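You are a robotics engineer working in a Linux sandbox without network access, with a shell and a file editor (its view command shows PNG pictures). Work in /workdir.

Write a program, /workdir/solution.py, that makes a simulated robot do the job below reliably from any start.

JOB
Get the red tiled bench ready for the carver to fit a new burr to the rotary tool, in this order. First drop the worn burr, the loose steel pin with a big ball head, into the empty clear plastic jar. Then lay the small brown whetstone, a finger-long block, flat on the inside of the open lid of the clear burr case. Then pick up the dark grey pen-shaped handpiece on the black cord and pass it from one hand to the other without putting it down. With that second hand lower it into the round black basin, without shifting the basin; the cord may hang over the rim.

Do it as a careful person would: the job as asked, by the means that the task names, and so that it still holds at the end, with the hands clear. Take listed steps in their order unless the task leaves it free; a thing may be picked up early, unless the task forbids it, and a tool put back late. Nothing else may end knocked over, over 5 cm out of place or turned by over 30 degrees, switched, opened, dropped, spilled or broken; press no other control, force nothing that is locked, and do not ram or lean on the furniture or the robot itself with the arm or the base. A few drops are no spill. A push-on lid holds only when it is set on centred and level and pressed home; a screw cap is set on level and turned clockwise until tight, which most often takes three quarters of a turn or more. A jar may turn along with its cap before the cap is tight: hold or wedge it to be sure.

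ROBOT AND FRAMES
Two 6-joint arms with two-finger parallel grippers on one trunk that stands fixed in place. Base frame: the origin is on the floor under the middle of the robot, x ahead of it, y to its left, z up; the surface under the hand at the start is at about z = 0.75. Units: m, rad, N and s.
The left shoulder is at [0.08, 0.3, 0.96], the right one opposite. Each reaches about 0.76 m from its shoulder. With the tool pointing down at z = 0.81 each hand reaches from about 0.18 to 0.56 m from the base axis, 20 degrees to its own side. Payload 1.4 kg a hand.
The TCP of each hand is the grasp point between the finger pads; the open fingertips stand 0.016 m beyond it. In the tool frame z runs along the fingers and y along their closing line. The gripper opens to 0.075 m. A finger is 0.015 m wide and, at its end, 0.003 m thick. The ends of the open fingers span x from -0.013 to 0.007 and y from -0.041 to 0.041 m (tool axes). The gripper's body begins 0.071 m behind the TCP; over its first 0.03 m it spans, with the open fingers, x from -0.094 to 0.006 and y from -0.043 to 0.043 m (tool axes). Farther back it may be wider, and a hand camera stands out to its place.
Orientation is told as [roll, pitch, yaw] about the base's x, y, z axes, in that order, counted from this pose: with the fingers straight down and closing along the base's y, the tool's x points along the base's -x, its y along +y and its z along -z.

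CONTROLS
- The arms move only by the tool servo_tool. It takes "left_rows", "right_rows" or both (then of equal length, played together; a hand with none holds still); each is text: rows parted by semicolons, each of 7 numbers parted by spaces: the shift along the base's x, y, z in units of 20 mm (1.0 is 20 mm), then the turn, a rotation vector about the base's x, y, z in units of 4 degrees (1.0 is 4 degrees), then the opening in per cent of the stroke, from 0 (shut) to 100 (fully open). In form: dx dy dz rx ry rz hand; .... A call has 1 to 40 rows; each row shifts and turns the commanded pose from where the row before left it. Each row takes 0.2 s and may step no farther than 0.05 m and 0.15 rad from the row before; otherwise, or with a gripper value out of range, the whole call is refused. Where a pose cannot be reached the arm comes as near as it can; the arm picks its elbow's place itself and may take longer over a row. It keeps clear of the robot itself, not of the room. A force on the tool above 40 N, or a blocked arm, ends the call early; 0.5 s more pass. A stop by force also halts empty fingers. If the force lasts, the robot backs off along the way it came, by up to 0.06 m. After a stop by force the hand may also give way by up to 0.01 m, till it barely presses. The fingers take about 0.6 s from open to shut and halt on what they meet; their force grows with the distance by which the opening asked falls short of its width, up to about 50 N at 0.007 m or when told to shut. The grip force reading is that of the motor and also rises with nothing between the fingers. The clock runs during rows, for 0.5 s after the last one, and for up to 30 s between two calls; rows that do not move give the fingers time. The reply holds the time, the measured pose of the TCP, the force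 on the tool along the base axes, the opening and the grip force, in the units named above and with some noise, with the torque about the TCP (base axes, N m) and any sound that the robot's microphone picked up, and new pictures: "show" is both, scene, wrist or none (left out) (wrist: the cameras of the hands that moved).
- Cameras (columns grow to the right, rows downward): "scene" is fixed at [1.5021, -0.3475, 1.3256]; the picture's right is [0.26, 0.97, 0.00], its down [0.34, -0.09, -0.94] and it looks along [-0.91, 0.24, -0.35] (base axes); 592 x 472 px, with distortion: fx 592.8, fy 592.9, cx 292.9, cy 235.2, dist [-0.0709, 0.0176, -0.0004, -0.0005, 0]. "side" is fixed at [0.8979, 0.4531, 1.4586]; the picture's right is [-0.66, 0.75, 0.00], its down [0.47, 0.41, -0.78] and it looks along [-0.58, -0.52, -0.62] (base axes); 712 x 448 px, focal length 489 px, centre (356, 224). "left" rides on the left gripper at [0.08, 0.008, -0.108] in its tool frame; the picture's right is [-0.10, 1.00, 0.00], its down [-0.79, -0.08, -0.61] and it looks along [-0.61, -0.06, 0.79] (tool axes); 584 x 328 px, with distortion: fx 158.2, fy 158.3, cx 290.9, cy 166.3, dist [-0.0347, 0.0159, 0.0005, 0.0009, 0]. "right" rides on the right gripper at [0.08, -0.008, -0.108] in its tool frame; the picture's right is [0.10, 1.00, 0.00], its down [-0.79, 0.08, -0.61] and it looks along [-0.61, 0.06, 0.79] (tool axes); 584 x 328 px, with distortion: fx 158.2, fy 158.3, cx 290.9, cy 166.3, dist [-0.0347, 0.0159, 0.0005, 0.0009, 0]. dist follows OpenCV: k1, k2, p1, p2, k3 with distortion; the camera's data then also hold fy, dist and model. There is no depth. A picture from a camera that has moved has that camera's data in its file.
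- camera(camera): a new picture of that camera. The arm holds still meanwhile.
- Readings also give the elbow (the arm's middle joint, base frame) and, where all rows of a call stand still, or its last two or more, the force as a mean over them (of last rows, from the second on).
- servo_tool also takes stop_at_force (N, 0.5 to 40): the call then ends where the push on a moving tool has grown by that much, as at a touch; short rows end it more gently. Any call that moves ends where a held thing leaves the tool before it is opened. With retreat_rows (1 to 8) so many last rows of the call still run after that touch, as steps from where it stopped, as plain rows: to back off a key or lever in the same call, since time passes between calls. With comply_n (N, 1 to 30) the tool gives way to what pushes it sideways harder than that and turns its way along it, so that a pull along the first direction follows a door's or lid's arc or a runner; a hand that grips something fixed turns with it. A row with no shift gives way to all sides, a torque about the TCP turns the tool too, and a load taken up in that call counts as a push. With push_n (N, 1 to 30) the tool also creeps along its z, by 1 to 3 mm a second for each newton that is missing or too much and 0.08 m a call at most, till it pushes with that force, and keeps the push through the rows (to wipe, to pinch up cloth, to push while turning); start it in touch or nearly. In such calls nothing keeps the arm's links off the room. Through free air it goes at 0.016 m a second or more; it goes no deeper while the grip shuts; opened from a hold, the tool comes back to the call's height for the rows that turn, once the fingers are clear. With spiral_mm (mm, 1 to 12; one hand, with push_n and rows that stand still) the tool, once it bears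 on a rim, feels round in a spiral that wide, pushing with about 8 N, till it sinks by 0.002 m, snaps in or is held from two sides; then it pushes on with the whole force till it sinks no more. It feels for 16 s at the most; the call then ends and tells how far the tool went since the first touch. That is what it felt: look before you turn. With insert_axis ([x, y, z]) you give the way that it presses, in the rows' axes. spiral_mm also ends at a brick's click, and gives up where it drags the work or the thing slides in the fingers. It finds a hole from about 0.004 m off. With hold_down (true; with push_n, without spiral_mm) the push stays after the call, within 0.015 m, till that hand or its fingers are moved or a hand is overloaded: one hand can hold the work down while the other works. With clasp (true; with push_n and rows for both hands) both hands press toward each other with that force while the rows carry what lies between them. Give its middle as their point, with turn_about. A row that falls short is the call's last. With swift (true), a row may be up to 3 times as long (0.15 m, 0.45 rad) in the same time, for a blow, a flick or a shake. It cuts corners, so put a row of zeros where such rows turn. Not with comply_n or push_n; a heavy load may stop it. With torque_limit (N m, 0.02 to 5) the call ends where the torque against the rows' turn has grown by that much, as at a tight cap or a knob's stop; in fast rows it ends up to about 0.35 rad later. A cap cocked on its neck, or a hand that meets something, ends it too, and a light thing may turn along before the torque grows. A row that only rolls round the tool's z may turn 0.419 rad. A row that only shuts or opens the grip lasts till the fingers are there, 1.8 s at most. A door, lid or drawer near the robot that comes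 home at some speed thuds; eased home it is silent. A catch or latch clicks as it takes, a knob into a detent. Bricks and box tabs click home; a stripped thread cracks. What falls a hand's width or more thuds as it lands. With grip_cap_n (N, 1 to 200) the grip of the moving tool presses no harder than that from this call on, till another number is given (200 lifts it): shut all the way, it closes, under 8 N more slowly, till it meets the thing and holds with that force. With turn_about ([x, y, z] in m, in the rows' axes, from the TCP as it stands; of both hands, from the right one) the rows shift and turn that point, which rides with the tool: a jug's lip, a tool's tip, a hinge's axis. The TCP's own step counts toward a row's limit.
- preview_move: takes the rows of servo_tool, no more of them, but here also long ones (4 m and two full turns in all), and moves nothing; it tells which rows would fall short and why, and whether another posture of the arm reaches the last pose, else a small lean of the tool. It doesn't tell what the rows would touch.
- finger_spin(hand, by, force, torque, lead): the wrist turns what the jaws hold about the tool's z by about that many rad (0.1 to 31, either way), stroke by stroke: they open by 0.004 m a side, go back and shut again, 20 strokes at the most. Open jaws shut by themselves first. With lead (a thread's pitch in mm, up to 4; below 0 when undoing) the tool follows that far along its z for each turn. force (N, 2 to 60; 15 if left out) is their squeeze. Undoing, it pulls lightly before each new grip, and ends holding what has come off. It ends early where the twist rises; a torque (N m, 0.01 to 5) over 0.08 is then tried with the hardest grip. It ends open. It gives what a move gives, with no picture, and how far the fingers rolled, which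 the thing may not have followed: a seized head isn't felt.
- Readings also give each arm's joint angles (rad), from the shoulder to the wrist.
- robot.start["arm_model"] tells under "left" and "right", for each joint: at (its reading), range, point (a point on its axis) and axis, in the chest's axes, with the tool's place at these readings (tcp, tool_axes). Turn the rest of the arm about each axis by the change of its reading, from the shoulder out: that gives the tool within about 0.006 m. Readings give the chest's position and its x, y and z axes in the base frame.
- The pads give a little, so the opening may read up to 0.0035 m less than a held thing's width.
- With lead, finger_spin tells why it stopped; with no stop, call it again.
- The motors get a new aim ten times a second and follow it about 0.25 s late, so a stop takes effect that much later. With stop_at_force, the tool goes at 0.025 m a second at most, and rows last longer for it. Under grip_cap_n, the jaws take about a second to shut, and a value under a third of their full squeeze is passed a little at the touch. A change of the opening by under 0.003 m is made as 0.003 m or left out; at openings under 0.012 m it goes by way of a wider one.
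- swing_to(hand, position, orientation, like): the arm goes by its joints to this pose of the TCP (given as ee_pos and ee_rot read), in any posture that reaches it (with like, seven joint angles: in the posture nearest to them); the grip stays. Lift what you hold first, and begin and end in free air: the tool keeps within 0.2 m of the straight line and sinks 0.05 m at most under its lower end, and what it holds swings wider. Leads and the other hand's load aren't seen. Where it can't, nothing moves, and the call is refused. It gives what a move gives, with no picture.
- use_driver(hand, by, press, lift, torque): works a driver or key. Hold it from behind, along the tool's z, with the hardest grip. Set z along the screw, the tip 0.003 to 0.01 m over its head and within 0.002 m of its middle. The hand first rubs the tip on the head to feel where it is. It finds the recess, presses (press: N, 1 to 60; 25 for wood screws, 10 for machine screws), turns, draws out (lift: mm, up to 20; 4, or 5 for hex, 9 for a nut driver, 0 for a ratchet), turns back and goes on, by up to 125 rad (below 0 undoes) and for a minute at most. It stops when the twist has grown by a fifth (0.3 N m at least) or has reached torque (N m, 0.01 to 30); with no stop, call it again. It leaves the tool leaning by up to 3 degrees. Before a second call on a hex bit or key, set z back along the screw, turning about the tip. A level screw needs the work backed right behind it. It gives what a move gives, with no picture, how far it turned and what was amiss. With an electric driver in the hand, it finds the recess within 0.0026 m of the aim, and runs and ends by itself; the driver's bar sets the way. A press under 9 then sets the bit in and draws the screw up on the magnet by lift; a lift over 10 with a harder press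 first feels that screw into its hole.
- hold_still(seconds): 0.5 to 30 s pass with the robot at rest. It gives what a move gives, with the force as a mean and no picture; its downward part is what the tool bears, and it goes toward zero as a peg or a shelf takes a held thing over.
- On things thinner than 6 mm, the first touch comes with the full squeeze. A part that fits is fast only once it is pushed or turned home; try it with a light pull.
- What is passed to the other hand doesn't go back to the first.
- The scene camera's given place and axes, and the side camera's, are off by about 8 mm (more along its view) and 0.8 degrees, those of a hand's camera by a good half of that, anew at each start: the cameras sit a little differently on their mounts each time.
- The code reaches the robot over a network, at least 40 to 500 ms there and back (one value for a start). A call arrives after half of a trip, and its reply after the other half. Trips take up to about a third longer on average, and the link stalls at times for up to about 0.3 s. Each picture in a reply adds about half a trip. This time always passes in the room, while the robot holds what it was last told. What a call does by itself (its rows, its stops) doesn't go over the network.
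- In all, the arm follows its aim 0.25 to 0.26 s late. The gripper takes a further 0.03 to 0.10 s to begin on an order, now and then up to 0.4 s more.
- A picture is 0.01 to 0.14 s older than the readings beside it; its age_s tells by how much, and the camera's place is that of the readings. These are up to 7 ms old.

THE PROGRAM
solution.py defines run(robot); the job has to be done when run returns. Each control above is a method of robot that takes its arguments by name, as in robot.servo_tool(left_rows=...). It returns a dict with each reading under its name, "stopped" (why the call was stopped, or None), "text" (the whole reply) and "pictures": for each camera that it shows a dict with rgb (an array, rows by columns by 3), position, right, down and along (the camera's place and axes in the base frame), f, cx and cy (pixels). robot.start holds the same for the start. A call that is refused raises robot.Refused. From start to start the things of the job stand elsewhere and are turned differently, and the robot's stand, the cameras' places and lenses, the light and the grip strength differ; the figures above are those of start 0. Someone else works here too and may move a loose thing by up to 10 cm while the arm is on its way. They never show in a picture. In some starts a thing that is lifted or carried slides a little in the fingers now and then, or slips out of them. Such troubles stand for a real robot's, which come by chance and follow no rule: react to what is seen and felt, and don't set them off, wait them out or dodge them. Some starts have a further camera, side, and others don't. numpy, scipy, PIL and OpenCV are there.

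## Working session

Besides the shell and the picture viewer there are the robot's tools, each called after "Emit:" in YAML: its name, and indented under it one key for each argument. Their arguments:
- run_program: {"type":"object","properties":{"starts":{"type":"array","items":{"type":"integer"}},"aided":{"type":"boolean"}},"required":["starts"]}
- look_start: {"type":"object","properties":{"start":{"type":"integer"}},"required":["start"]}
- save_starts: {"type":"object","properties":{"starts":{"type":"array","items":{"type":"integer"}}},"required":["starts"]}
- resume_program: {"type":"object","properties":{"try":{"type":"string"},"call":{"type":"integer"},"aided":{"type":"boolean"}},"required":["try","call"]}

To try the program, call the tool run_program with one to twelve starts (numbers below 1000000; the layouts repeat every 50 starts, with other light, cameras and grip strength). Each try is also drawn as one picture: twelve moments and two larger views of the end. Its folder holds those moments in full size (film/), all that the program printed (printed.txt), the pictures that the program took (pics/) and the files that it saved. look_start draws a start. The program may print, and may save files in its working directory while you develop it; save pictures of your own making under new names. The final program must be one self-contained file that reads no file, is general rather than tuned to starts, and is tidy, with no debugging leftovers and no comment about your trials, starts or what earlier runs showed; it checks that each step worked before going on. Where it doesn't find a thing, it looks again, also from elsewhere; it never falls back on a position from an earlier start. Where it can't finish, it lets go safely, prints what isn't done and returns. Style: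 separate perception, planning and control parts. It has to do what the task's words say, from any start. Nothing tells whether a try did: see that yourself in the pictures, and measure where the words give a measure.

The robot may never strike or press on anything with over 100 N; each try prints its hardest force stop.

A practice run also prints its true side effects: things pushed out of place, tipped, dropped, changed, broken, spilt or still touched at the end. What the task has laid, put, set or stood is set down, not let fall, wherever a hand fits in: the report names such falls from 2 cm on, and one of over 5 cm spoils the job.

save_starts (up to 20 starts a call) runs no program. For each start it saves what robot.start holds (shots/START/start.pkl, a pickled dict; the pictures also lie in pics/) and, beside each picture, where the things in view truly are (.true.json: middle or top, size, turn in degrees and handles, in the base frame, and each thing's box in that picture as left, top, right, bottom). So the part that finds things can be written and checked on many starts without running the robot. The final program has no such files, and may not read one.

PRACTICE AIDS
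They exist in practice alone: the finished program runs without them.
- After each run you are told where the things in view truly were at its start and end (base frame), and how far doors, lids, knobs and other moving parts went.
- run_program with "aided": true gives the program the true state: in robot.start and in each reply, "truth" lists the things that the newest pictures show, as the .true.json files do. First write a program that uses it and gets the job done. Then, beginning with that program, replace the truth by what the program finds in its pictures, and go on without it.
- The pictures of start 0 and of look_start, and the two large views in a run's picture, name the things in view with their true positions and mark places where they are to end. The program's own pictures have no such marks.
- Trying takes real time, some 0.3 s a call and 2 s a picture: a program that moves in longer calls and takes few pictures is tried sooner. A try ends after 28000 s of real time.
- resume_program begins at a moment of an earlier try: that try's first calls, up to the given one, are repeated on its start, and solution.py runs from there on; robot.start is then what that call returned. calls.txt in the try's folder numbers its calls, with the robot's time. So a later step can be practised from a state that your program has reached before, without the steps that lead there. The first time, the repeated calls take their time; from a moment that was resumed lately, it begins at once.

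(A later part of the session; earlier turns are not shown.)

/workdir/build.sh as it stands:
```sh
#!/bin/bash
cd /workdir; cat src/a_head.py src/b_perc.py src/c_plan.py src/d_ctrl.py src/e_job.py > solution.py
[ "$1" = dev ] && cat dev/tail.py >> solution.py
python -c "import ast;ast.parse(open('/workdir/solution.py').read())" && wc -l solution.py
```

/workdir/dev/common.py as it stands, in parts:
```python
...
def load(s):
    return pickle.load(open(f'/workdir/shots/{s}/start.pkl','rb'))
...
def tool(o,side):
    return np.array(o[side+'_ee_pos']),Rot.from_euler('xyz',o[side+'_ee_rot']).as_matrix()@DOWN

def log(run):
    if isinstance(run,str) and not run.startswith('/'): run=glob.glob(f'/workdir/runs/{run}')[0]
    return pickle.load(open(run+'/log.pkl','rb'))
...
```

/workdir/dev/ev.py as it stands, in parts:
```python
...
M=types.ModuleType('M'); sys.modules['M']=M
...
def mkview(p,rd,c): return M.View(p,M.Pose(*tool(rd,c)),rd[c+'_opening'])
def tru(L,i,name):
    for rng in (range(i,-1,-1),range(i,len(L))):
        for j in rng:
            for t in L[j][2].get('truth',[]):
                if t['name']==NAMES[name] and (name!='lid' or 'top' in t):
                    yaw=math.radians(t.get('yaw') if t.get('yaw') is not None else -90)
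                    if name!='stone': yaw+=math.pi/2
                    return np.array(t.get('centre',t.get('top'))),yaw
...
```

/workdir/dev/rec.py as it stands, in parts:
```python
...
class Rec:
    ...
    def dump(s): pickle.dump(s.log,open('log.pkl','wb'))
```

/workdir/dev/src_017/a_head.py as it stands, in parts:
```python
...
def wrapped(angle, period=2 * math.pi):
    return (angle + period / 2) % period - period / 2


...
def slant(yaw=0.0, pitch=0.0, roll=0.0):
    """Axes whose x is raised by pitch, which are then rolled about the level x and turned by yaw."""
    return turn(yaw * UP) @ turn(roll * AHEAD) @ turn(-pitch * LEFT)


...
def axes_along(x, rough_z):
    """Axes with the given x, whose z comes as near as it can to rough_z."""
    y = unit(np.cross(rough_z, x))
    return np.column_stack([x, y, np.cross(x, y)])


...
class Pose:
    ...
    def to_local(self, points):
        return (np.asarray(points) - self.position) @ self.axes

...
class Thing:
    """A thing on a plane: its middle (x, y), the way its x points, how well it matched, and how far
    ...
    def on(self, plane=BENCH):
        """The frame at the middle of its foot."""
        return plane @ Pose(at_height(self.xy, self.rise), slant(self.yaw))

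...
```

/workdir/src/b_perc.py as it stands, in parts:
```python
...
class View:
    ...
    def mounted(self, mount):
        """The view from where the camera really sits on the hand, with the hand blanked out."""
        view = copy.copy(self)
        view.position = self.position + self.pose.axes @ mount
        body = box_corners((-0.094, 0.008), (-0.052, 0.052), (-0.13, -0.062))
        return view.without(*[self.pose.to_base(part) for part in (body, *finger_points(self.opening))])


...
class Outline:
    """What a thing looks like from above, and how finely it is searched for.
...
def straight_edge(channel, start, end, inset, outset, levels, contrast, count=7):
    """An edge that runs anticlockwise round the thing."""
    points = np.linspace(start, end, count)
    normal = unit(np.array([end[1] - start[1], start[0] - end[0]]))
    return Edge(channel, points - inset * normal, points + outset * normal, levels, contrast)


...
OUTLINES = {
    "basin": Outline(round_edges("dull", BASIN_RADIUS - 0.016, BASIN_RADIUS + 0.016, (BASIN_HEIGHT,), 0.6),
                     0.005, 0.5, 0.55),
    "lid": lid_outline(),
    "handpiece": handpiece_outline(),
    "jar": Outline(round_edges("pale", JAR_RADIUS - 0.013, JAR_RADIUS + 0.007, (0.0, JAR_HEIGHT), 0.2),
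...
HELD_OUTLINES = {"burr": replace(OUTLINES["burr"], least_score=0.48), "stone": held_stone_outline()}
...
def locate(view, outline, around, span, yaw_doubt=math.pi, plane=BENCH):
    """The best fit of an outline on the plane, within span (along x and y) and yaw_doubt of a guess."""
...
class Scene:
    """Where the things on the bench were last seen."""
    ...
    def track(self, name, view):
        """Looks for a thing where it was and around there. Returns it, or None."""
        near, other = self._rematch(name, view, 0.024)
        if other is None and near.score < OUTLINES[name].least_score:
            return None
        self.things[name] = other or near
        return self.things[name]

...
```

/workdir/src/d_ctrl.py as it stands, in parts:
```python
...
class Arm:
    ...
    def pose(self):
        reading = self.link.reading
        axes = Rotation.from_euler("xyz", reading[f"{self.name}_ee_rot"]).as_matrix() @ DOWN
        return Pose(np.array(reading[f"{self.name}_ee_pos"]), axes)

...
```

View /workdir/dev/chk24614.png

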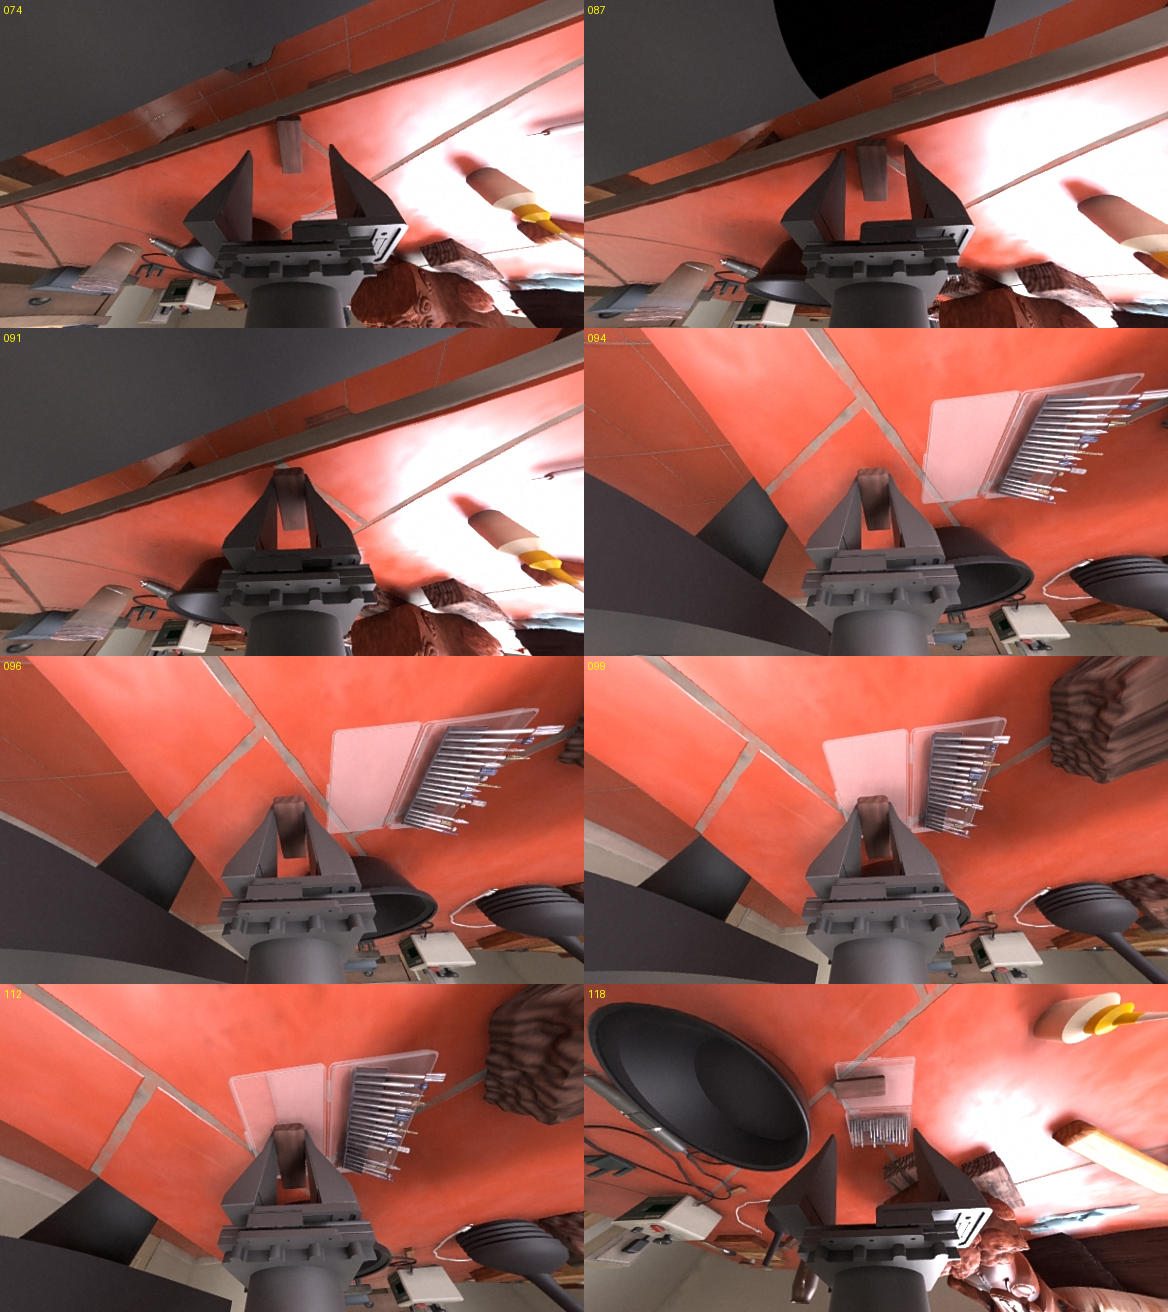

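View /workdir/dev/chkb.png

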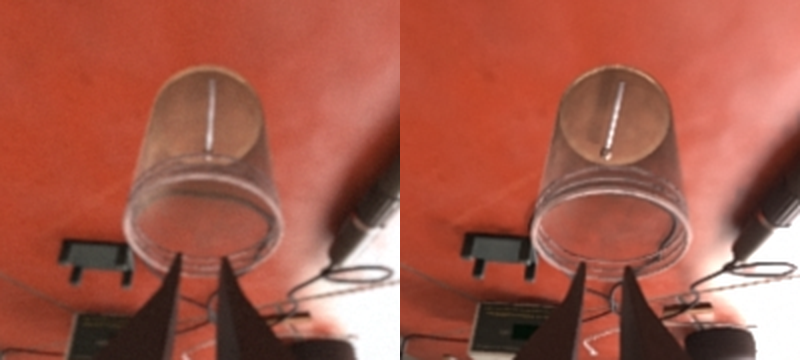

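```bash
cd /workdir && cat dev/tail.py && cat dev/lay.py && cat dev/common.py && cat dev/rec.py | head -60
```

```text
# ---- development only ----
import pickle, traceback, sys
NOTES = open('notes.txt', 'w')
def note(*a): NOTES.write(' '.join(map(str, a)) + '\n'); NOTES.flush()
TN = {'burr':'round burr','jar':'plastic jar','stone':'small whetstone','lid':'burr case lid','handpiece':'rotary handpiece','basin':'black rubber basin','bottle':'glue bottle'}
class Rec:
    def __init__(s, robot):
        s.r = robot; s.log = [('start', {}, robot.start)]; s.Refused = robot.Refused; s.start = robot.start; s.last = robot.start
    def __getattr__(s, n):
        f = getattr(s.r, n)
        def g(**k):
            out = f(**k)
            fr = sys._getframe(1); names = []
            while fr: names.append(fr.f_code.co_name); fr = fr.f_back
            names = [x for x in names if hasattr(Job, x) or x in ('feel_down', 'close_on', 'release')]
            k = dict(k, tag='/'.join(reversed(names)))
            if n == 'camera': k['reading'] = {a: b for a, b in s.last.items() if a not in ('pictures', 'text', 'truth', 'arm_model')}
            else: s.last = out
            s.log.append((n, k, out))
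            if out.get('stopped'): note(len(s.log) - 1, 'STOP', k['tag'], out['stopped'])
            for line in out['text'].splitlines():
                if 'out of reach' in line or 'sound' in line or 'heard' in line: note(len(s.log) - 1, k['tag'], line[:150])
            return out
        return g
    def truth(s, name):
        for n, k, o in reversed(s.log):
            for t in o.get('truth', []):
                if t['name'] == TN[name] and (name != 'lid' or 'top' in t):
                    yaw = math.radians(t.get('yaw') if t.get('yaw') is not None else -90) + (name != 'stone') * math.pi / 2
                    return np.array(t.get('centre', t.get('top'))), yaw
_run = run
def run(robot):
    r = Rec(robot)
    def err(name, th):
        t = r.truth(name)
        if th is None: return 'NONE'
        txt = f'{th.xy.round(3)} {math.degrees(th.yaw):.0f} s={th.score:.2f} rise={th.rise*1000:.0f}'
        if t is None: return txt
        per = OUTLINES[name].period
        return txt + f' err={((th.xy - t[0][:2]) * 1000).round()} {math.degrees(wrapped(th.yaw - t[1], per)) if per else 0:.0f}'
    tr, se, sl, sh, bj, cm = Scene.track, Scene.search, slid_in_hand, sight_handpiece, Scene.burr_in_jar, camera_mount
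    def track(s, name, *a):
        th = tr(s, name, *a); note(len(r.log) - 1, 'track', name, r.log[-1][1]['tag'].split('/', 1)[-1], err(name, th)); return th
    def search(s, name, *a):
        ok = se(s, name, *a); note(len(r.log) - 1, 'search', name, err(name, s.things[name] if ok else None)); return ok
    def slid(v, name, held):
        h = sl(v, name, held); name == 'handpiece' and note(len(r.log) - 1, 'op', v.opening); name != 'handpiece' and note(len(r.log) - 1, 'slid', name, (h.position * 1000).round(), 'by', round(float(held.to_local(h.position)[0] * 1000), 1) if h is not held else 'unseen', 'op', v.opening); return h
    def sight(v, guess, span):
        p = sh(v, guess, span); t = r.truth('handpiece'); S = (MIDDLE_GRIP.station, 0, PEN_RADIUS)
        note(len(r.log) - 1, 'sight', None if p is None else f'at {(v.pose.to_local(p.to_base(S)) * 1000).round()} moved {((p.to_base(S) - guess.to_base(S)) @ v.pose.axes * 1000).round()} axis {np.degrees(p.axes[:, 0] @ v.pose.axes).round()[1:]}'); return p
    sol = Scene.stone_on_lid
    def onlid(s, v):
        floor = s.things["lid"].on() @ Pose(LID_FLOOR * UP, slant(math.pi / 2))
        st = locate(v, STONE_ON_LID, Thing(np.zeros(2)), 0.022, 0.8, floor)
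        ok = sol(s, v); note(len(r.log) - 1, 'shows lid', (st.xy * 1000).round(), round(math.degrees(st.yaw)), f'{ok}:{st.score:.2f}'); return ok
    Scene.stone_on_lid = onlid
    leo = Scene.lid_end_offset
    def lend(s, v):
        o = leo(s, v); note(len(r.log) - 1, 'lidend', (o * 1000).round()); return o
    Scene.lid_end_offset = lend
    def shw(v, o, f, span, yd):
        sc = locate(v, o, Thing(np.zeros(2)), span, yd, f).score
        note(len(r.log) - 1, 'shows', [k for k, x in globals().items() if x is o][0], round(sc, 2)); return sc >= o.least_score
    globals()['shows'] = shw
    def mount(v):
        m = cm(v); note('mount', (m * 1000).round(1)); return m
    Scene.track, Scene.search = track, search
    globals().update(slid_in_hand=slid, sight_handpiece=sight, camera_mount=mount)
    def prnt(*a): note(len(r.log) - 1, '!!', *a); __builtins__['print'](*a) if isinstance(__builtins__, dict) else __builtins__.print(*a)
    globals()['print'] = prnt
    try: _run(r)
    except Exception: traceback.print_exc(); note(traceback.format_exc())
    finally:
        note('time', r.last['time_s'], 'calls', len(r.log))
        pickle.dump(r.log, open('log.pkl', 'wb'))
import sys; sys.path.insert(0,'dev')
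from ev import *
for pat in sys.argv[1:]:
  for d in sorted(glob.glob(f'/workdir/runs/{pat}*')):
    L=log(d)
    for i,(n,k,o) in enumerate(L):
        if k.get('tag')=='stone_onto_lid/release':
            g=lambda j,nm:[t for t in L[j][2].get('truth',[]) if t['name']==nm]
            b=L[i-1][1].get('reading',L[i-1][2]); s0=tru(L,i-1,'stone'); s1=tru(L,i+2,'stone'); lid=tru(L,i+2,'lid')
            rk=[(g(j,'burr rack') or [{'now':None}])[0]['now'] for j in (i-1,i,i+1)]
            print(d[14:],i,np.degrees(b['left_ee_rot']).round(),'z %.4f->%.4f'%(b['left_ee_pos'][2],o['left_ee_pos'][2]),'flop',round((s0[0][2]-s1[0][2])*1000),'off',((s1[0]-lid[0])[:2]*1000).round(),round(math.degrees(M.wrapped(s1[1]-lid[1]-math.pi/2,math.pi))),rk,'F',b['left_wrist_force'][2])
import pickle, json, glob, os, numpy as np, cv2
def load(s):
    return pickle.load(open(f'/workdir/shots/{s}/start.pkl','rb'))
def truth(s):
    out={}
    for f in sorted(glob.glob(f'/workdir/shots/{s}/pics/*.true.json')):
        for t in json.load(open(f))['things']:
            k=t['name']+('_top' if 'top' in t else '')
            out.setdefault(k,t)
    return out
def starts():
    return sorted(int(x) for x in os.listdir('/workdir/shots'))
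def save(name,rgb):
    cv2.imwrite(name,np.ascontiguousarray(rgb[...,::-1]))
def grid(ims,n):
    h=max(i.shape[0] for i in ims); w=max(i.shape[1] for i in ims)
    rows=(len(ims)+n-1)//n
    G=np.zeros((rows*h,n*w,3),np.uint8)
    for k,i in enumerate(ims):
        if i.ndim==2: i=np.dstack([i]*3)
        G[k//n*h:k//n*h+i.shape[0],k%n*w:k%n*w+i.shape[1]]=i
    return G
from scipy.spatial.transform import Rotation as Rot
def camR(p): return np.column_stack([p['right'],p['down'],p['along']])
def proj(p,X,R=None,C=None):
    R=camR(p) if R is None else R; C=np.asarray(p['position']) if C is None else C
    Y=(np.asarray(X,float)-C)@R
    x=Y[...,0]/Y[...,2]; y=Y[...,1]/Y[...,2]
    k1,k2,p1,p2,k3=p.get('dist',[0]*5)
    r2=x*x+y*y; s=1+k1*r2+k2*r2*r2+k3*r2**3
    xd=x*s+2*p1*x*y+p2*(r2+2*x*x); yd=y*s+p1*(r2+2*y*y)+2*p2*x*y
    return np.stack([p['cx']+p['f']*xd,p['cy']+p.get('fy',p['f'])*yd],-1)
def ortho(p,x0,x1,y0,y1,res=0.001,z=0.75,R=None,C=None):
    xs=np.arange(x0,x1,res); ys=np.arange(y0,y1,res)
    X=np.stack(list(np.meshgrid(xs,ys,indexing='ij'))+[np.full((len(xs),len(ys)),z)],-1)
    uv=proj(p,X,R,C).astype(np.float32)
    R=camR(p) if R is None else R; C=np.asarray(p['position']) if C is None else C
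    Y=(X-C)@R
    bad=(Y[...,2]<=0)|(np.hypot(Y[...,0],Y[...,1])>2.3*Y[...,2])
    uv[bad]=-10
    return cv2.remap(p['rgb'],uv[...,0],uv[...,1],cv2.INTER_CUBIC)
def up(im,box,k=4,g=0.6):
    x0,y0,x1,y1=box
    im=cv2.resize(im[y0:y1,x0:x1],None,fx=k,fy=k,interpolation=cv2.INTER_CUBIC)
    im=(255*(im/255.)**g).astype(np.uint8)
    for x in range((x0+19)//20*20,x1,20):
        cv2.line(im,(int((x-x0+.5)*k),0),(int((x-x0+.5)*k),8),(255,255,0)); cv2.putText(im,str(x),(int((x-x0)*k)-12,20),0,0.4,(255,255,0))
    for y in range((y0+19)//20*20,y1,20):
        cv2.line(im,(0,int((y-y0+.5)*k)),(8,int((y-y0+.5)*k)),(255,255,0)); cv2.putText(im,str(y),(10,int((y-y0)*k)+5),0,0.4,(255,255,0))
    return im
def ray(p,uv):
    K=np.array([[p['f'],0,p['cx']],[0,p.get('fy',p['f']),p['cy']],[0,0,1]])
    n=cv2.undistortPointsIter(np.array(uv,float).reshape(-1,1,2),K,np.array(p.get('dist',[0.]*5),float),None,None,(3,50,1e-9)).reshape(-1,2)
    return np.c_[n,np.ones(len(n))]@camR(p).T
DOWN=np.diag([-1.,1.,-1.])
def tool(o,side):
    return np.array(o[side+'_ee_pos']),Rot.from_euler('xyz',o[side+'_ee_rot']).as_matrix()@DOWN

def log(run):
    if isinstance(run,str) and not run.startswith('/'): run=glob.glob(f'/workdir/runs/{run}')[0]
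    return pickle.load(open(run+'/log.pkl','rb'))
def shots(run):
    out=[]
    for i,(n,k,o) in enumerate(log(run)):
        if i==0: continue
        for c,p in o.get('pictures',{}).items(): out.append((i,k.get('tag',''),c,p,k.get('reading',o),o))
    return out
def label(im,t):
    im=im.copy(); cv2.putText(im,t,(5,18),0,0.55,(255,255,0),2); return im

import pickle
class Rec:
    """development only: records every call"""
    def __init__(s,robot):
        s.r=robot; s.log=[('start',{},robot.start)]; s.Refused=robot.Refused; s.start=robot.start; s.tag=''
    def __getattr__(s,n):
        f=getattr(s.r,n)
        def g(**k):
            out=f(**k); s.log.append((n,dict(k,tag=s.tag),out))
            if out.get('stopped'): print('   [%d] STOP'%(len(s.log)-1),out['stopped'])
            for line in out['text'].splitlines():
                if 'out of reach' in line or 'sound' in line or 'heard' in line: print('   [%d]'%(len(s.log)-1),line)
            return out
        return g
    def dump(s): pickle.dump(s.log,open('log.pkl','wb'))
```

```bash
cd /workdir && ./build.sh dev && cat dev/ev.py
```

```text
1541 solution.py
import sys,time,math,functools,types; sys.path.insert(0,'/workdir/dev')
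from common import *
M=types.ModuleType('M'); sys.modules['M']=M
exec(''.join(open(f'/workdir/src/{n}.py').read() for n in('a_head','b_perc')),M.__dict__)
NAMES={'burr':'round burr','jar':'plastic jar','stone':'small whetstone','lid':'burr case lid','handpiece':'rotary handpiece','basin':'black rubber basin','bottle':'glue bottle'}
def mkview(p,rd,c): return M.View(p,M.Pose(*tool(rd,c)),rd[c+'_opening'])
def tru(L,i,name):
    for rng in (range(i,-1,-1),range(i,len(L))):
        for j in rng:
            for t in L[j][2].get('truth',[]):
                if t['name']==NAMES[name] and (name!='lid' or 'top' in t):
                    yaw=math.radians(t.get('yaw') if t.get('yaw') is not None else -90)
                    if name!='stone': yaw+=math.pi/2
                    return np.array(t.get('centre',t.get('top'))),yaw
def draw(view,outline,th,col=(0,255,0),im=None,plane=None):
    im=view.picture['rgb'].copy() if im is None else im
    F=th.on(plane or M.BENCH)
    for e in outline.edges:
        for z in e.levels:
            P=(e.inner+e.outer)/2
            for u,v in view.pixels(F.to_base(np.c_[P,np.full(len(P),z)])):
                if abs(u)<2000 and abs(v)<2000: cv2.circle(im,(int(round(u)),int(round(v))),0,col,-1)
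    return im
@functools.lru_cache(4)
def runinfo(run):
    S=shots(run); L=log(run); o=L[0][2]; mt={}
    for c in('right','left'):
        mt[c]=M.camera_mount([mkview(o['pictures'][c],o,c)]+[mkview(p,rd,c) for i,t,cc,p,rd,_ in S if cc==c][:2])
    return S,L,mt
def getview(run,tag,c,n=0):
    S,L,mt=runinfo(run)
    i,t,cc,p,rd,_=[x for x in S if (x[1]==tag or x[0]==tag) and (c is None or x[2]==c)][n]
    return mkview(p,rd,cc).mounted(mt[cc]),L,i
RUNS5=[f'005_start{s}' for s in (0,2,3,6,10,19,22,26)]
def allviews(runs):
    for run in runs:
        S,L,mt=runinfo(run)
        for i,t,cc,p,rd,_ in S:
            if cc in('left','right'): yield run,i,t,mkview(p,rd,cc).mounted(mt[cc]),L
```

Emit:
run_program:
  starts: [24614]
  aided: true

```text
start 24614: the program ran to its end; ended at 247 s after 160 calls; force stops 0; side effects: none; picture: runs/027_start24614/film.png
truly, at the start (base frame, m): round burr middle [0.356, -0.17, 0.753], turned -90.0 degrees; plastic jar top [0.45, -0.35, 0.753], turned -90.0 degrees; small whetstone middle [0.266, 0.208, 0.757], turned 164.0 degrees; burr case lid top [0.463, 0.23, 0.754], turned -90.0 degrees; rotary handpiece middle [0.49, -0.21, 0.763], turned -90.0 degrees; black rubber basin top [0.47, 0.02, 0.754], turned -90.0 degrees; glue bottle middle [0.4, 0.45, 0.799], turned -90.0 degrees; burr case lid middle [0.463, 0.23, 0.753], turned to 180.0 degrees (shut 0.0, open 180.0); drum burr middle [0.543, 0.279, 0.772], turned -90.0 degrees; burr rack middle [0.53, 0.23, 0.762], turned to 38.7 degrees (shut 0.0, open 75.0); drum burr middle [0.543, 0.221, 0.772], turned -90.0 degrees; flame burr middle [0.543, 0.198, 0.772], turned -90.0 degrees; drum burr middle [0.539, 0.192, 0.769], turned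 -90.0 degrees; ball burr middle [0.542, 0.186, 0.771], turned -90.0 degrees; burr case middle [0.54, 0.23, 0.756], turned -90.0 degrees; needle burr middle [0.543, 0.181, 0.772], turned -90.0 degrees
truly, at the end (base frame, m): round burr middle [0.447, -0.351, 0.757], turned -100.0 degrees; plastic jar top [0.449, -0.35, 0.753], turned -90.0 degrees; small whetstone middle [0.462, 0.204, 0.763], turned 93.0 degrees; burr case lid top [0.463, 0.23, 0.754], turned -90.0 degrees; rotary handpiece middle [0.477, 0.019, 0.785], turned -3.0 degrees; black rubber basin top [0.47, 0.02, 0.754], turned -90.0 degrees; glue bottle middle [0.4, 0.45, 0.799], turned -90.0 degrees; plastic jar middle [0.449, -0.35, 0.797], turned -90.0 degrees; marking scriber middle [0.33, 0.533, 0.759], turned -90.0 degrees; burr case lid middle [0.462, 0.23, 0.753], turned to 180.0 degrees (shut 0.0, open 180.0); drum burr middle [0.543, 0.279, 0.772], turned -90.0 degrees; ball burr middle [0.541, 0.273, 0.771], turned -90.0 degrees; needle burr middle [0.541, 0.268, 0.771], turned -90.0 degrees; cone burr middle [0.543, 0.262, 0.772], turned -90.0 degrees; flame burr middle [0.54, 0.256, 0.77], turned -90.0 degrees; drum burr middle [0.539, 0.25, 0.77], turned -90.0 degrees
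truly, parts that move: burr case lid turns from 0 (shut) to 180 (open) degrees: 180 at the start, 180 to 180 on the way, 180 at the end; burr rack turns from 0 (shut) to 75 (open) degrees: 38.7 at the start, 38.6 to 38.7 on the way, 38.6 at the end; collet ring turns from 0 (shut) to 60 (open) degrees: 0 at the start, 0 to 0.1 on the way, 0 at the end; power switch turns from -14 (shut) to 14 (open) degrees: -14 at the start, -14 to -14 on the way, -14 at the end; direction switch slides from 0 (shut) to 16 (open) mm: 0 at the start, 0 to 0 on the way, 0 at the end; burr case lid turns from 0 (shut) to 180 (open) degrees: 180 at the start, 180 to 180 on the way, 180 at the end
Done.
```

```bash
cd /workdir && cp dev/final_v1.py solution.py; grep -n -E "stone|lid|mount" runs/027_start24614/notes.txt | cut -c1-170; ls runs | sed 's/_start.*//' | uniq -c | tr '\n' ' '
```

```text
1:mount [-4.  -0.8  8.4]
2:mount [ 3.5  2.3 -8.5]
4:20 search lid [0.452 0.242] -2 s=0.98 rise=0 err=[-11.  12.] -2
8:20 search stone [0.251 0.218] -17 s=0.77 rise=0 err=[-15.  10.] -1
12:39 slid burr [ 4. -0. 15.] by -5.8 op 0.0015
14:43 slid burr [ 3. -0. 15.] by 0.2 op 0.0015
16:47 slid burr [ 3. -0. 15.] by unseen op 0.0015
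18:54 track lid find/spot [0.452 0.236] -3 s=0.98 rise=0 err=[-11.   6.] -3
19:55 shows lid [-19.  28.] 33 False:0.32
20:57 track stone pick/find/spot [0.246 0.221] -16 s=0.91 rise=0 err=[-20.  13.] 0
21:59 track stone pick/home_in [0.241 0.223] -17 s=0.89 rise=0 err=[-25.  15.] -1
22:73 slid stone [ 2.  0. 16.] by -1.9 op 0.027
23:75 slid stone [ 2.  0. 16.] by unseen op 0.027
24:75 track lid home_in/look_past_load [0.463 0.236] -1 s=0.99 rise=0 err=[-0.  6.] -1
25:77 slid stone [ 2.  0. 16.] by unseen op 0.027
26:77 track lid home_in/look_past_load [0.464 0.236] -1 s=0.89 rise=0 err=[1. 6.] -1
27:79 slid stone [ 2.  0. 16.] by unseen op 0.027
28:79 lidend [0. 1. 0.]
29:90 slid stone [ 2.  0. 16.] by unseen op 0.0279
30:95 track lid confirm [0.453 0.237] -1 s=0.88 rise=0 err=[-10.   7.] -1
31:95 shows lid [-29.  11.] -1 False:0.88
32:97 track lid confirm [0.485 0.231] 2 s=0.78 rise=0 err=[22.  1.] 2
33:97 shows lid [  7. -16.] -1 True:0.73
      1 003       2 004       8 005       2 006       2 007       2 008       6 009       8 010       6 011       8 012      10 013       3 014       8 015       8 016       8 017       4 018       1 019       1 020       4 021       5 022      12 023       6 024       6 025      12 026       1 027 
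```

```bash
cd /workdir && cat > dev/t_held.py <<'E'
import sys; sys.path.insert(0,'dev')
from ev import *
import re, multiprocessing as mp
def collect(d):
    try: L=log(d); notes=open(d+'/notes.txt').read()
    except Exception: return []
    m=re.findall(r'mount \[(.*?)\]',notes)
    if len(m)<2: return []
    mount=np.array([float(x) for x in m[1].split()])/1000
    out=[]
    pitch=None
    for i,(n,k,o) in enumerate(L):
        t=k.get('tag','')
        if n=='servo_tool' and t.startswith('stone_onto_lid') and t.endswith('close_on'):
            if pitch is None or L[i-1][1].get('tag')!=t:
                rd=L[i-1][1].get('reading',L[i-1][2]); pitch=tool(rd,'left')[1]
        if n=='camera' and t.startswith('stone_onto_lid') and k['camera']=='left':
            kind='held' if t.endswith('look_past_load') else 'confirm' if t.endswith('confirm') else 'pick' if 'pick' in t else None
            if kind:
                out.append(dict(run=os.path.basename(d),i=i,tag=t,kind=kind,pic={a:b for a,b in o['pictures']['left'].items()},rd={a:k['reading'][a] for a in('left_ee_pos','left_ee_rot','left_opening')},mount=mount,grasp=pitch,stone=tru(L,i,'stone'),lid=tru(L,i,'lid')))
    return out
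if __name__=='__main__':
    ds=[d for d in sorted(glob.glob('/workdir/runs/0*')) if d.split('/')[-1][:3]>='011' and os.path.exists(d+'/log.pkl')]
    with mp.Pool(4) as p: R=sum(p.map(collect,ds),[])
    pickle.dump(R,open('/workdir/dev/stone.pkl','wb'))
    import collections; print(len(ds),collections.Counter(r['kind'] for r in R))
E
python3 dev/t_held.py; grep -h -B1 "shows lid" runs/01[5-9]*/notes.txt runs/02*/notes.txt | grep -A1 "track lid confirm" | grep -v "^--" | paste - - | sed -E 's/track lid confirm \[[^]]*\]//; s/rise=0//' | cut -c1-110 | awk '{$1="";print}' | head -70
```

```text
77 Counter({'pick': 355, 'held': 326, 'confirm': 75})
 -1 s=0.92 err=[-7. -2.] -1 98 shows lid [-5. 7.] -2 True:0.96
 1 s=0.88 err=[ 9. -1.] 1 91 shows lid [-0. 9.] -1 True:0.92
 2 s=0.85 err=[-5. 4.] 2 91 shows lid [1. 5.] 1 True:0.99
 5 s=0.94 err=[-1. -5.] 5 91 shows lid [-5. 6.] 0 True:0.96
 -2 s=0.82 err=[7. 5.] -2 94 shows lid [-2. 6.] -2 True:0.97
 1 s=0.83 err=[ 9. -2.] 1 100 shows lid [-7. 19.] 3 True:0.99
 1 s=0.80 err=[ 6. -2.] 1 90 shows lid [-0. 9.] -2 True:0.96
 -3 s=0.89 err=[-2. 5.] -3 98 shows lid [-10. 13.] -24 False:0.87
 -3 s=0.78 err=[27. -4.] -3 100 shows lid [ -2. -14.] 8 True:0.83
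 1 s=0.93 err=[-5. -0.] 1 95 shows lid [-0. 4.] 1 True:0.97
 -0 s=0.82 err=[-5. 6.] -0 95 shows lid [-4. 10.] -4 True:0.95
 1 s=0.82 err=[2. 2.] 1 92 shows lid [-7. 23.] 1 True:0.83
 5 s=0.89 err=[ 1. -5.] 5 92 shows lid [-6. 6.] 1 True:0.96
 5 s=0.86 err=[ 2. -0.] 5 101 shows lid [2. 9.] 2 True:0.92
 1 s=0.80 err=[17. -3.] 1 102 shows lid [-5. 26.] 0 True:0.99
 -6 s=0.74 err=[9. 5.] -6 100 shows lid [-8. 15.] -1 True:0.95
 8 s=0.86 err=[-12. -5.] 8 100 shows lid [2. 9.] 3 True:0.99
 3 s=0.88 err=[ 9. -3.] 3 126 shows lid [-2. 7.] -2 True:0.94
 3 s=0.90 err=[-7. 4.] 3 97 shows lid [-2. 6.] 0 True:0.98
 -0 s=0.73 err=[5. 2.] -0 91 shows lid [-4. 10.] -3 True:0.98
 6 s=0.94 err=[-13. -3.] 6 99 shows lid [4. 8.] 3 True:0.99
 8 s=0.87 err=[-11. -5.] 8 102 shows lid [ 2. 10.] 3 True:0.99
 -1 s=0.82 err=[-1. 1.] -1 95 shows lid [-7. 11.] 2 True:0.99
 2 s=0.86 err=[20. 3.] 2 111 shows lid [ -2. -27.] 1 False:0.75
 -0 s=0.81 err=[31. -1.] -0 113 shows lid [ 12. -14.] -10 True:0.73
 4 s=0.82 err=[ 3. -1.] 4 126 shows lid [-3. 10.] 3 True:0.95
 2 s=0.88 err=[-7. 4.] 2 123 shows lid [2. 2.] -2 True:0.98
 3 s=0.85 err=[ 6. -4.] 3 128 shows lid [4. 9.] -4 True:0.93
 0 s=0.83 err=[-6. 0.] 0 100 shows lid [-4. 9.] 2 True:0.97
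 2 s=0.91 err=[-9. 4.] 2 96 shows lid [1. 2.] 0 True:0.98
 3 s=0.87 err=[-0. 2.] 3 93 shows lid [-2. 5.] -2 True:0.97
 1 s=0.80 err=[ 9. -3.] 1 100 shows lid [0. 8.] -2 True:0.94
 -0 s=0.79 err=[-5. 0.] -0 161 shows lid [-2. 7.] 2 True:0.95
 1 s=0.86 err=[-5. 3.] 1 127 shows lid [-1. 10.] -4 True:0.92
 4 s=0.86 err=[ 7. -3.] 4 101 shows lid [4. 9.] -5 True:0.92
 4 s=0.81 err=[-3. 2.] 4 97 shows lid [-2. 7.] 2 True:0.97
 3 s=0.86 err=[-2. -0.] 3 97 shows lid [-1. 13.] -3 True:0.96
 -4 s=0.83 err=[6. 0.] -4 94 shows lid [-5. 10.] -2 True:0.95
 0 s=0.93 err=[-9. 6.] 0 94 shows lid [3. 2.] 0 True:0.99
 1 s=0.80 err=[-1. 5.] 1 95 shows lid [-4. 11.] -4 True:0.94
 4 s=0.84 err=[18. -4.] 4 172 shows lid [-1. 24.] -2 True:0.92
 -1 s=0.84 err=[ 7. -1.] -1 95 shows lid [-5. 13.] -1 True:0.92
 2 s=0.87 err=[7. 1.] 2 100 shows lid [-0. 19.] 1 True:0.95
 -2 s=0.85 err=[ 0. -1.] -2 92 shows lid [-6. 9.] -2 True:0.94
 -1 s=0.86 err=[16. -2.] -1 103 shows lid [-6. 4.] -5 True:0.90
 2 s=0.91 err=[-5. 1.] 2 98 shows lid [-8. 0.] -1 True:0.98
 3 s=0.86 err=[ 1. -2.] 3 99 shows lid [0. 9.] 0 True:0.96
 -1 s=0.88 err=[-10. 7.] -1 95 shows lid [-29. 11.] -1 False:0.88
 2 s=0.78 err=[22. 1.] 2 97 shows lid [ 7. -16.] -1 True:0.73
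```

```bash
cd /workdir && cat > dev/t_conf.py <<'E'
import sys; sys.path.insert(0,'dev')
from ev import *
from dataclasses import replace
import multiprocessing as mp
R=[r for r in pickle.load(open('dev/stone.pkl','rb')) if r['kind']=='confirm']
WALLS=replace(M.OUTLINES['lid'],edges=M.OUTLINES['lid'].edges[:3])
def f(r):
    v=mkview(r['pic'],r['rd'],'left').mounted(r['mount'])
    tl=M.Thing(r['lid'][0][:2],r['lid'][1]); ts=r['stone']
    tf=tl.on()@M.Pose(M.LID_FLOOR*M.UP,M.slant(math.pi/2)); true=tf.to_local(ts[0])[:2]
    sc=M.Scene(); sc.things['lid']=M.Thing(tl.xy+(0.003,0.003),tl.yaw)
    lid=sc.track('lid',v)
    if lid is None: return None
    res=[]
    for l in (lid,M.locate(v,WALLS,lid,0.035,0.1)):
        floor=l.on()@M.Pose(M.LID_FLOOR*M.UP,M.slant(math.pi/2))
        st=M.locate(v,M.STONE_ON_LID,M.Thing(np.zeros(2)),(0.03,0.022),0.8,floor)
        res+=[*((st.xy-true)*1000),math.degrees(M.wrapped(st.yaw+l.yaw+math.pi/2-ts[1],math.pi)),st.score*100,l.score*100]
    return r['run'],r['i'],(true*1000).round(),round(ts[0][2]*1000),np.array(res).round(),round(r['rd']['left_ee_pos'][0]-tl.xy[0],2)
with mp.Pool(4) as p: O=[o for o in p.map(f,R) if o]
A=np.array([o[4] for o in O if abs(o[5])<0.04 and o[3]==761])
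print(len(A)); print(A.mean(0).round(1)); print(A.std(0).round(1)); print(A.min(0)); print(A.max(0))
for o in O:
    if abs(o[5])>=0.04 or o[3]!=761 or abs(o[2]).max()>9 or abs(o[4][6]-A[:,6].mean())>6: print(*o)
E
python3 dev/t_conf.py
```

```text
70
[-2.6  4.  -0.1 94.9 86.2 -2.4  3.3 -0.3 95.3 95.8]
[3.7 7.1 4.  4.3 5.3 3.7 3.7 3.2 3.5 3.9]
[-30. -29. -20.  79.  70. -28.  -2. -13.  81.  70.]
[ 2. 17. 14. 99. 95.  5. 20.  6. 99. 99.]
013_start24 90 [-0.  3.] 761 [-2.  9.  1. 96. 85. -5. 20.  0. 89. 97.] -0.0
013_start24 92 [-0.  3.] 761 [ -9. -15.  15.  80.  81.  -5.  22.   1.  98.  94.] -0.08
013_start27 148 [13.  4.] 761 [-5.  4.  3. 93. 85. -4.  3.  3. 95. 98.] -0.01
013_start31 92 [12.  6.] 761 [-5.  5.  3. 91. 86. -4.  5.  4. 91. 93.] -0.01
013_start32 230 [16.  6.] 761 [-2.  2.  0. 99. 90. -1.  3.  1. 99. 96.] -0.0
015_start7 98 [-14.   2.] 761 [  1.  14. -20.  88.  87.  -7.  12.  -6.  87.  95.] 0.0
015_start7 100 [-14.   2.] 761 [  8. -13.   6.  83.  77.  -8.  20.  -5.  95.  95.] -0.08
017_start74 113 [ 0. -1.] 761 [ 12. -13. -11.  73.  80.  -0.   4.  -1.  99.  95.] -0.06
023_start123 100 [2. 2.] 761 [-2. 16.  2. 94. 86. -7. 18.  1. 90. 97.] -0.0
027_start24614 95 [-26.   1.] 763 [-4.  9. -4. 88. 88. -3.  9. -4. 88. 89.] 0.0
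027_start24614 97 [-26.   1.] 763 [ 33. -17.  -1.  73.  78.   1.   6.  -3.  95.  85.] -0.09
```

```bash
cd /workdir && cat > dev/t_held2.py <<'E'
import sys; sys.path.insert(0,'dev')
from ev import *
from dataclasses import replace
import multiprocessing as mp, itertools
R=[r for r in pickle.load(open('dev/stone.pkl','rb')) if r['kind']=='held' and 0.022<r['rd']['left_opening']<0.033]
x,y=M.STONE_LENGTH/2,M.STONE_WIDTH/2-0.005
def mk(insets):
    return M.Outline([M.straight_edge(c,(-x,y),(-x,-y),i,0.003,(0.0,),0.7) for c in('dark','dull') for i in insets],0.001,0.4)
OS=[M.HELD_OUTLINES['stone'],mk((0.003,0.012))]
def f(r):
    v=mkview(r['pic'],r['rd'],'left').mounted(r['mount'])
    ax=r['grasp']; pitch=math.asin(np.clip(ax[2,0],-1,1))
    # stone level at the grasp, centred under the tips
    xs=-ax[:,0].copy(); xs[2]=0; xs/=np.linalg.norm(xs)
    axes=ax.T@M.axes_along(xs,M.UP)
    held=M.Pose(np.array([0,0,M.TIP]),axes)
    out=[]
    for o in OS:
        a=M.locate(v,o,M.Thing(np.zeros(2)),(0.02,0.001),0.05,v.pose@held)
        b=M.locate(v,o,M.Thing(np.zeros(2)),(0.034,0.001),0.05,v.pose@held)
        out.append('%4d/%2d'%(round(a.xy[0]*1000),a.score*100)+('' if abs(a.xy[0]-b.xy[0])<0.002 else ' WIDE %d/%d'%(round(b.xy[0]*1000),b.score*100)))
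    return r['run'],out,b.xy[0],b.score
with mp.Pool(4) as p: O=p.map(f,R)
for run,g in itertools.groupby(O,key=lambda o:o[0]):
    g=list(g)
    xs=[o[2] for o in g]
    if any('WIDE' in s for o in g for s in o[1]) or np.ptp(xs)>0.006 or min(o[3] for o in g)<0.42:
        print(run); 
        for k in range(len(OS)): print('    ',' |'.join(o[1][k] for o in g))
print(len(O))
E
python3 dev/t_held2.py
```

```text
011_start15
       -1/51 |  -1/91 |  -1/87 |  -2/58 |  -4/56 |  -7/50
       -9/63 |  -1/91 |  -1/88 |  -3/59 |  -5/56 |  -9/50
011_start17
        6/85 |   6/89 |   5/87 | -18/33
        6/86 |   6/90 |   5/88 |  22/22 WIDE -28/30
011_start18
        2/84 |   2/91 |   2/88 |  -5/60
        2/81 |   1/88 |   1/84 |  -6/65
012_start15
        2/64 |   1/90 |   1/82 |   2/90 |  -2/71 |  -3/63 |  -4/46
       -8/64 |   1/90 |   1/74 |   2/88 |  -3/60 |  -3/55 |  -5/42
012_start20
       -2/84 |  -2/71 |  -2/75 |  -3/67 |  -2/78 |  -3/67 |  -2/77 |  -6/70 |  -7/76 |  -7/72 |  -7/79 |  -7/72 |  -6/79 |  -7/71 |  -7/79 |  -7/71 |  -6/79 |  -8/71 |  -7/79 |  -8/70 |  -7/79 |  -8/72 |  -7/79 |  -8/72 |  -8/59
       -3/66 |  -2/64 |  -2/62 |  -3/56 |  -2/66 |  -3/55 |  -2/66 |  -6/61 |  -7/62 |  -8/59 |  -7/64 |  -8/59 |  -7/64 |  -7/61 |  -7/65 |  -8/58 |  -7/65 |  -8/58 |  -8/64 |  -8/60 |  -8/65 |  -9/59 |  -8/64 |  -8/59 |  -9/47
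012_start21
       -9/86 | -11/42 | -15/58
       -9/86 | -11/42 | -16/54
012_start23
        2/82 |   1/86 |  -2/55
        1/79 |   1/84 |  -5/61
012_start33
        2/73 |   2/90 |   2/79 |   1/83 |   1/86 |   1/81 |   1/83 |   0/79 |   0/79 |   0/78 |   0/82 |  -2/55
        3/62 |   2/82 |   2/64 |   1/73 |   1/77 |   1/66 |   1/74 |   0/66 |   0/67 |   0/65 |   0/73 | -10/52
012_start7
       -1/42 |   8/89 |   9/88 |   4/53
       -2/56 |   8/90 |   9/89 |   2/56
013_start24
        4/70 |   5/90 |  -2/55
        3/62 |   5/90 |  -5/58
013_start25
       11/58 |  11/89 |   5/56
        9/48 |  11/91 |   3/61
013_start26
        1/84 |   2/89 |   2/88 |  -1/58
        0/69 |   2/83 |   1/80 |  -5/55
013_start27
       13/66 |  14/91 |  14/89 |   7/52 |  13/85 |  13/59 |  12/61 |  13/54
       11/60 |  14/93 |  14/91 |   6/58 |  13/83 |  13/55 |  12/55 |   3/49
013_start28
       -3/84 |  -3/57 |  -4/49 |  -3/58
       -3/66 |  -3/47 | -11/38 |  -4/45
013_start29
        0/74 |   0/62 |  -2/54
        0/61 |   1/59 |  -3/41
013_start31
        1/66 |   2/63 |   1/65 |   0/43
        1/57 |   2/53 |   1/53 |  -9/47
013_start32
       -5/56 |  -6/34 |  -6/34 |  -7/30 |  -5/63
       -6/57 |  -6/33 |  -7/32 | -16/35 |  -5/60
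015_start15
        3/51 |   3/65 |   2/51
        1/37 |   3/61 |   0/45
015_start32
       -8/61 |  -8/27 | -15/38
       -8/62 |  -9/27 | -17/45
015_start7
       -3/40 |   4/61 |   4/61 |   2/49
       -4/49 |   4/59 |   4/54 |   1/40
016_start10
        5/87 |   5/63 |   5/44 |   3/50
        5/67 |   5/63 |   5/45 |   3/41
016_start2
       11/71 |  11/65 |  11/47 |   9/53
        9/59 |  10/58 |  10/41 |   7/48
016_start26
       -1/60 |   0/44 |  -1/36 |   0/23 |  -3/50
       -1/61 |   0/45 |  -3/40 |  -9/30 |  -4/52
016_start3
        9/91 |   8/52 |   8/49 |   8/39 |   6/52
        9/89 |   8/48 |   8/45 |   8/34 |   5/43
016_start32
       -4/59 |  -5/29 |  -6/29 | -17/23 WIDE 23/21 | -11/40
       -4/60 |  -5/29 |  -6/30 | -17/28 | -13/44
016_start57
       10/61 |  11/63 |  11/63 |  11/45 |  11/44
       10/67 |  10/56 |  10/56 |  11/40 |   9/42
016_start6
       13/71 |  13/52 |  13/51 | -12/27 WIDE 28/33 |  10/46
       13/73 |  13/54 |  13/53 |  13/32 WIDE 27/40 |   9/43
017_start20
       -2/88 |  -6/77 |  -7/66 |  -7/61 |  -8/51 |  -8/59
       -2/71 |  -6/61 |  -6/57 |  -7/52 |  -8/45 |  -8/46
017_start22
        3/61 |   2/68 |   2/48 |   1/60
        3/57 |   2/61 |   2/41 |  -1/51
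017_start52
        4/80 |   5/61 |   4/44 |   1/47
        2/57 |   5/55 |   4/35 |   0/38
017_start6
        9/70 |   9/51 |   9/49 |   8/30 WIDE 22/29 |   6/52
        9/72 |   9/53 |   9/51 |  22/35 |   5/47
017_start69
       -7/64 |  -7/47 | -20/19 | -12/51
       -7/66 |  -8/47 | -18/30 | -13/55
017_start77
       18/68 |  19/59 |  19/60 |  18/41 |  17/49
       17/62 |  18/58 |  18/58 |  18/39 |  16/47
018_start8
       -1/86 |  -1/56 |  -1/64 |  -1/43 |  -1/60
       -1/80 |   0/49 |   0/57 |  -1/31 |  -1/54
021_start11
        7/88 |   5/62 |   4/42 |   4/58
        6/87 |   4/57 |   4/41 |   2/49
021_start5
        2/85 |   2/61 |   1/40 |   0/50
        0/71 |   1/56 |   1/39 |  -2/47
021_start8
        0/86 |   0/56 |   0/63 |  -1/44 |  -1/58
        0/81 |   0/50 |   0/58 |  -1/32 |  -1/52
022_start11
        6/89 |   2/74 |   2/72 |   2/61 |   1/42 |   0/55
        5/87 |   1/65 |   0/63 |   1/57 |   1/39 |  -1/45
022_start12
        7/78 |   2/80 |   2/63 |   3/42 |   0/50
        6/73 |   1/63 |   2/60 |   3/40 |  -1/40
022_start8
        0/85 |  -1/56 |  -1/56 |  -1/46 |  -1/61
        0/79 |   0/50 |   0/50 |  -2/33 |  -1/55
023_start101
        4/87 |   3/66 |   3/47 |   2/50
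        3/69 |   4/60 |   3/43 |   0/40
023_start109
       16/64 |  16/57 |  15/58 |  15/31 |  13/35
       16/67 |  15/57 |  15/57 |  14/32 |  11/38
023_start118
       -2/59 |  -4/56 |  -5/67 |  -5/65 |  -5/45 |  -6/50
       -2/54 |  -3/52 |  -4/62 |  -5/57 |  -5/40 |  -7/38
023_start123
        3/60 |   3/66 |   3/45 |   2/52
        2/52 |   3/59 |   3/39 |   0/43
023_start128
       -2/82 |  -3/65 |  -2/52 |  -4/52 |  -5/55
       -3/65 |  -3/57 | -10/37 |  -4/46 |  -6/43
027_start24614
       -2/42 WIDE 28/81 |  18/10 WIDE 28/63 |  22/17 WIDE 27/64 |  19/10 WIDE 27/46 | -21/29 WIDE 27/59
       -2/43 WIDE 28/81 |  19/33 WIDE 28/64 |  20/35 WIDE 28/64 |  19/28 WIDE 28/48 |  21/37 WIDE 26/53
326
```

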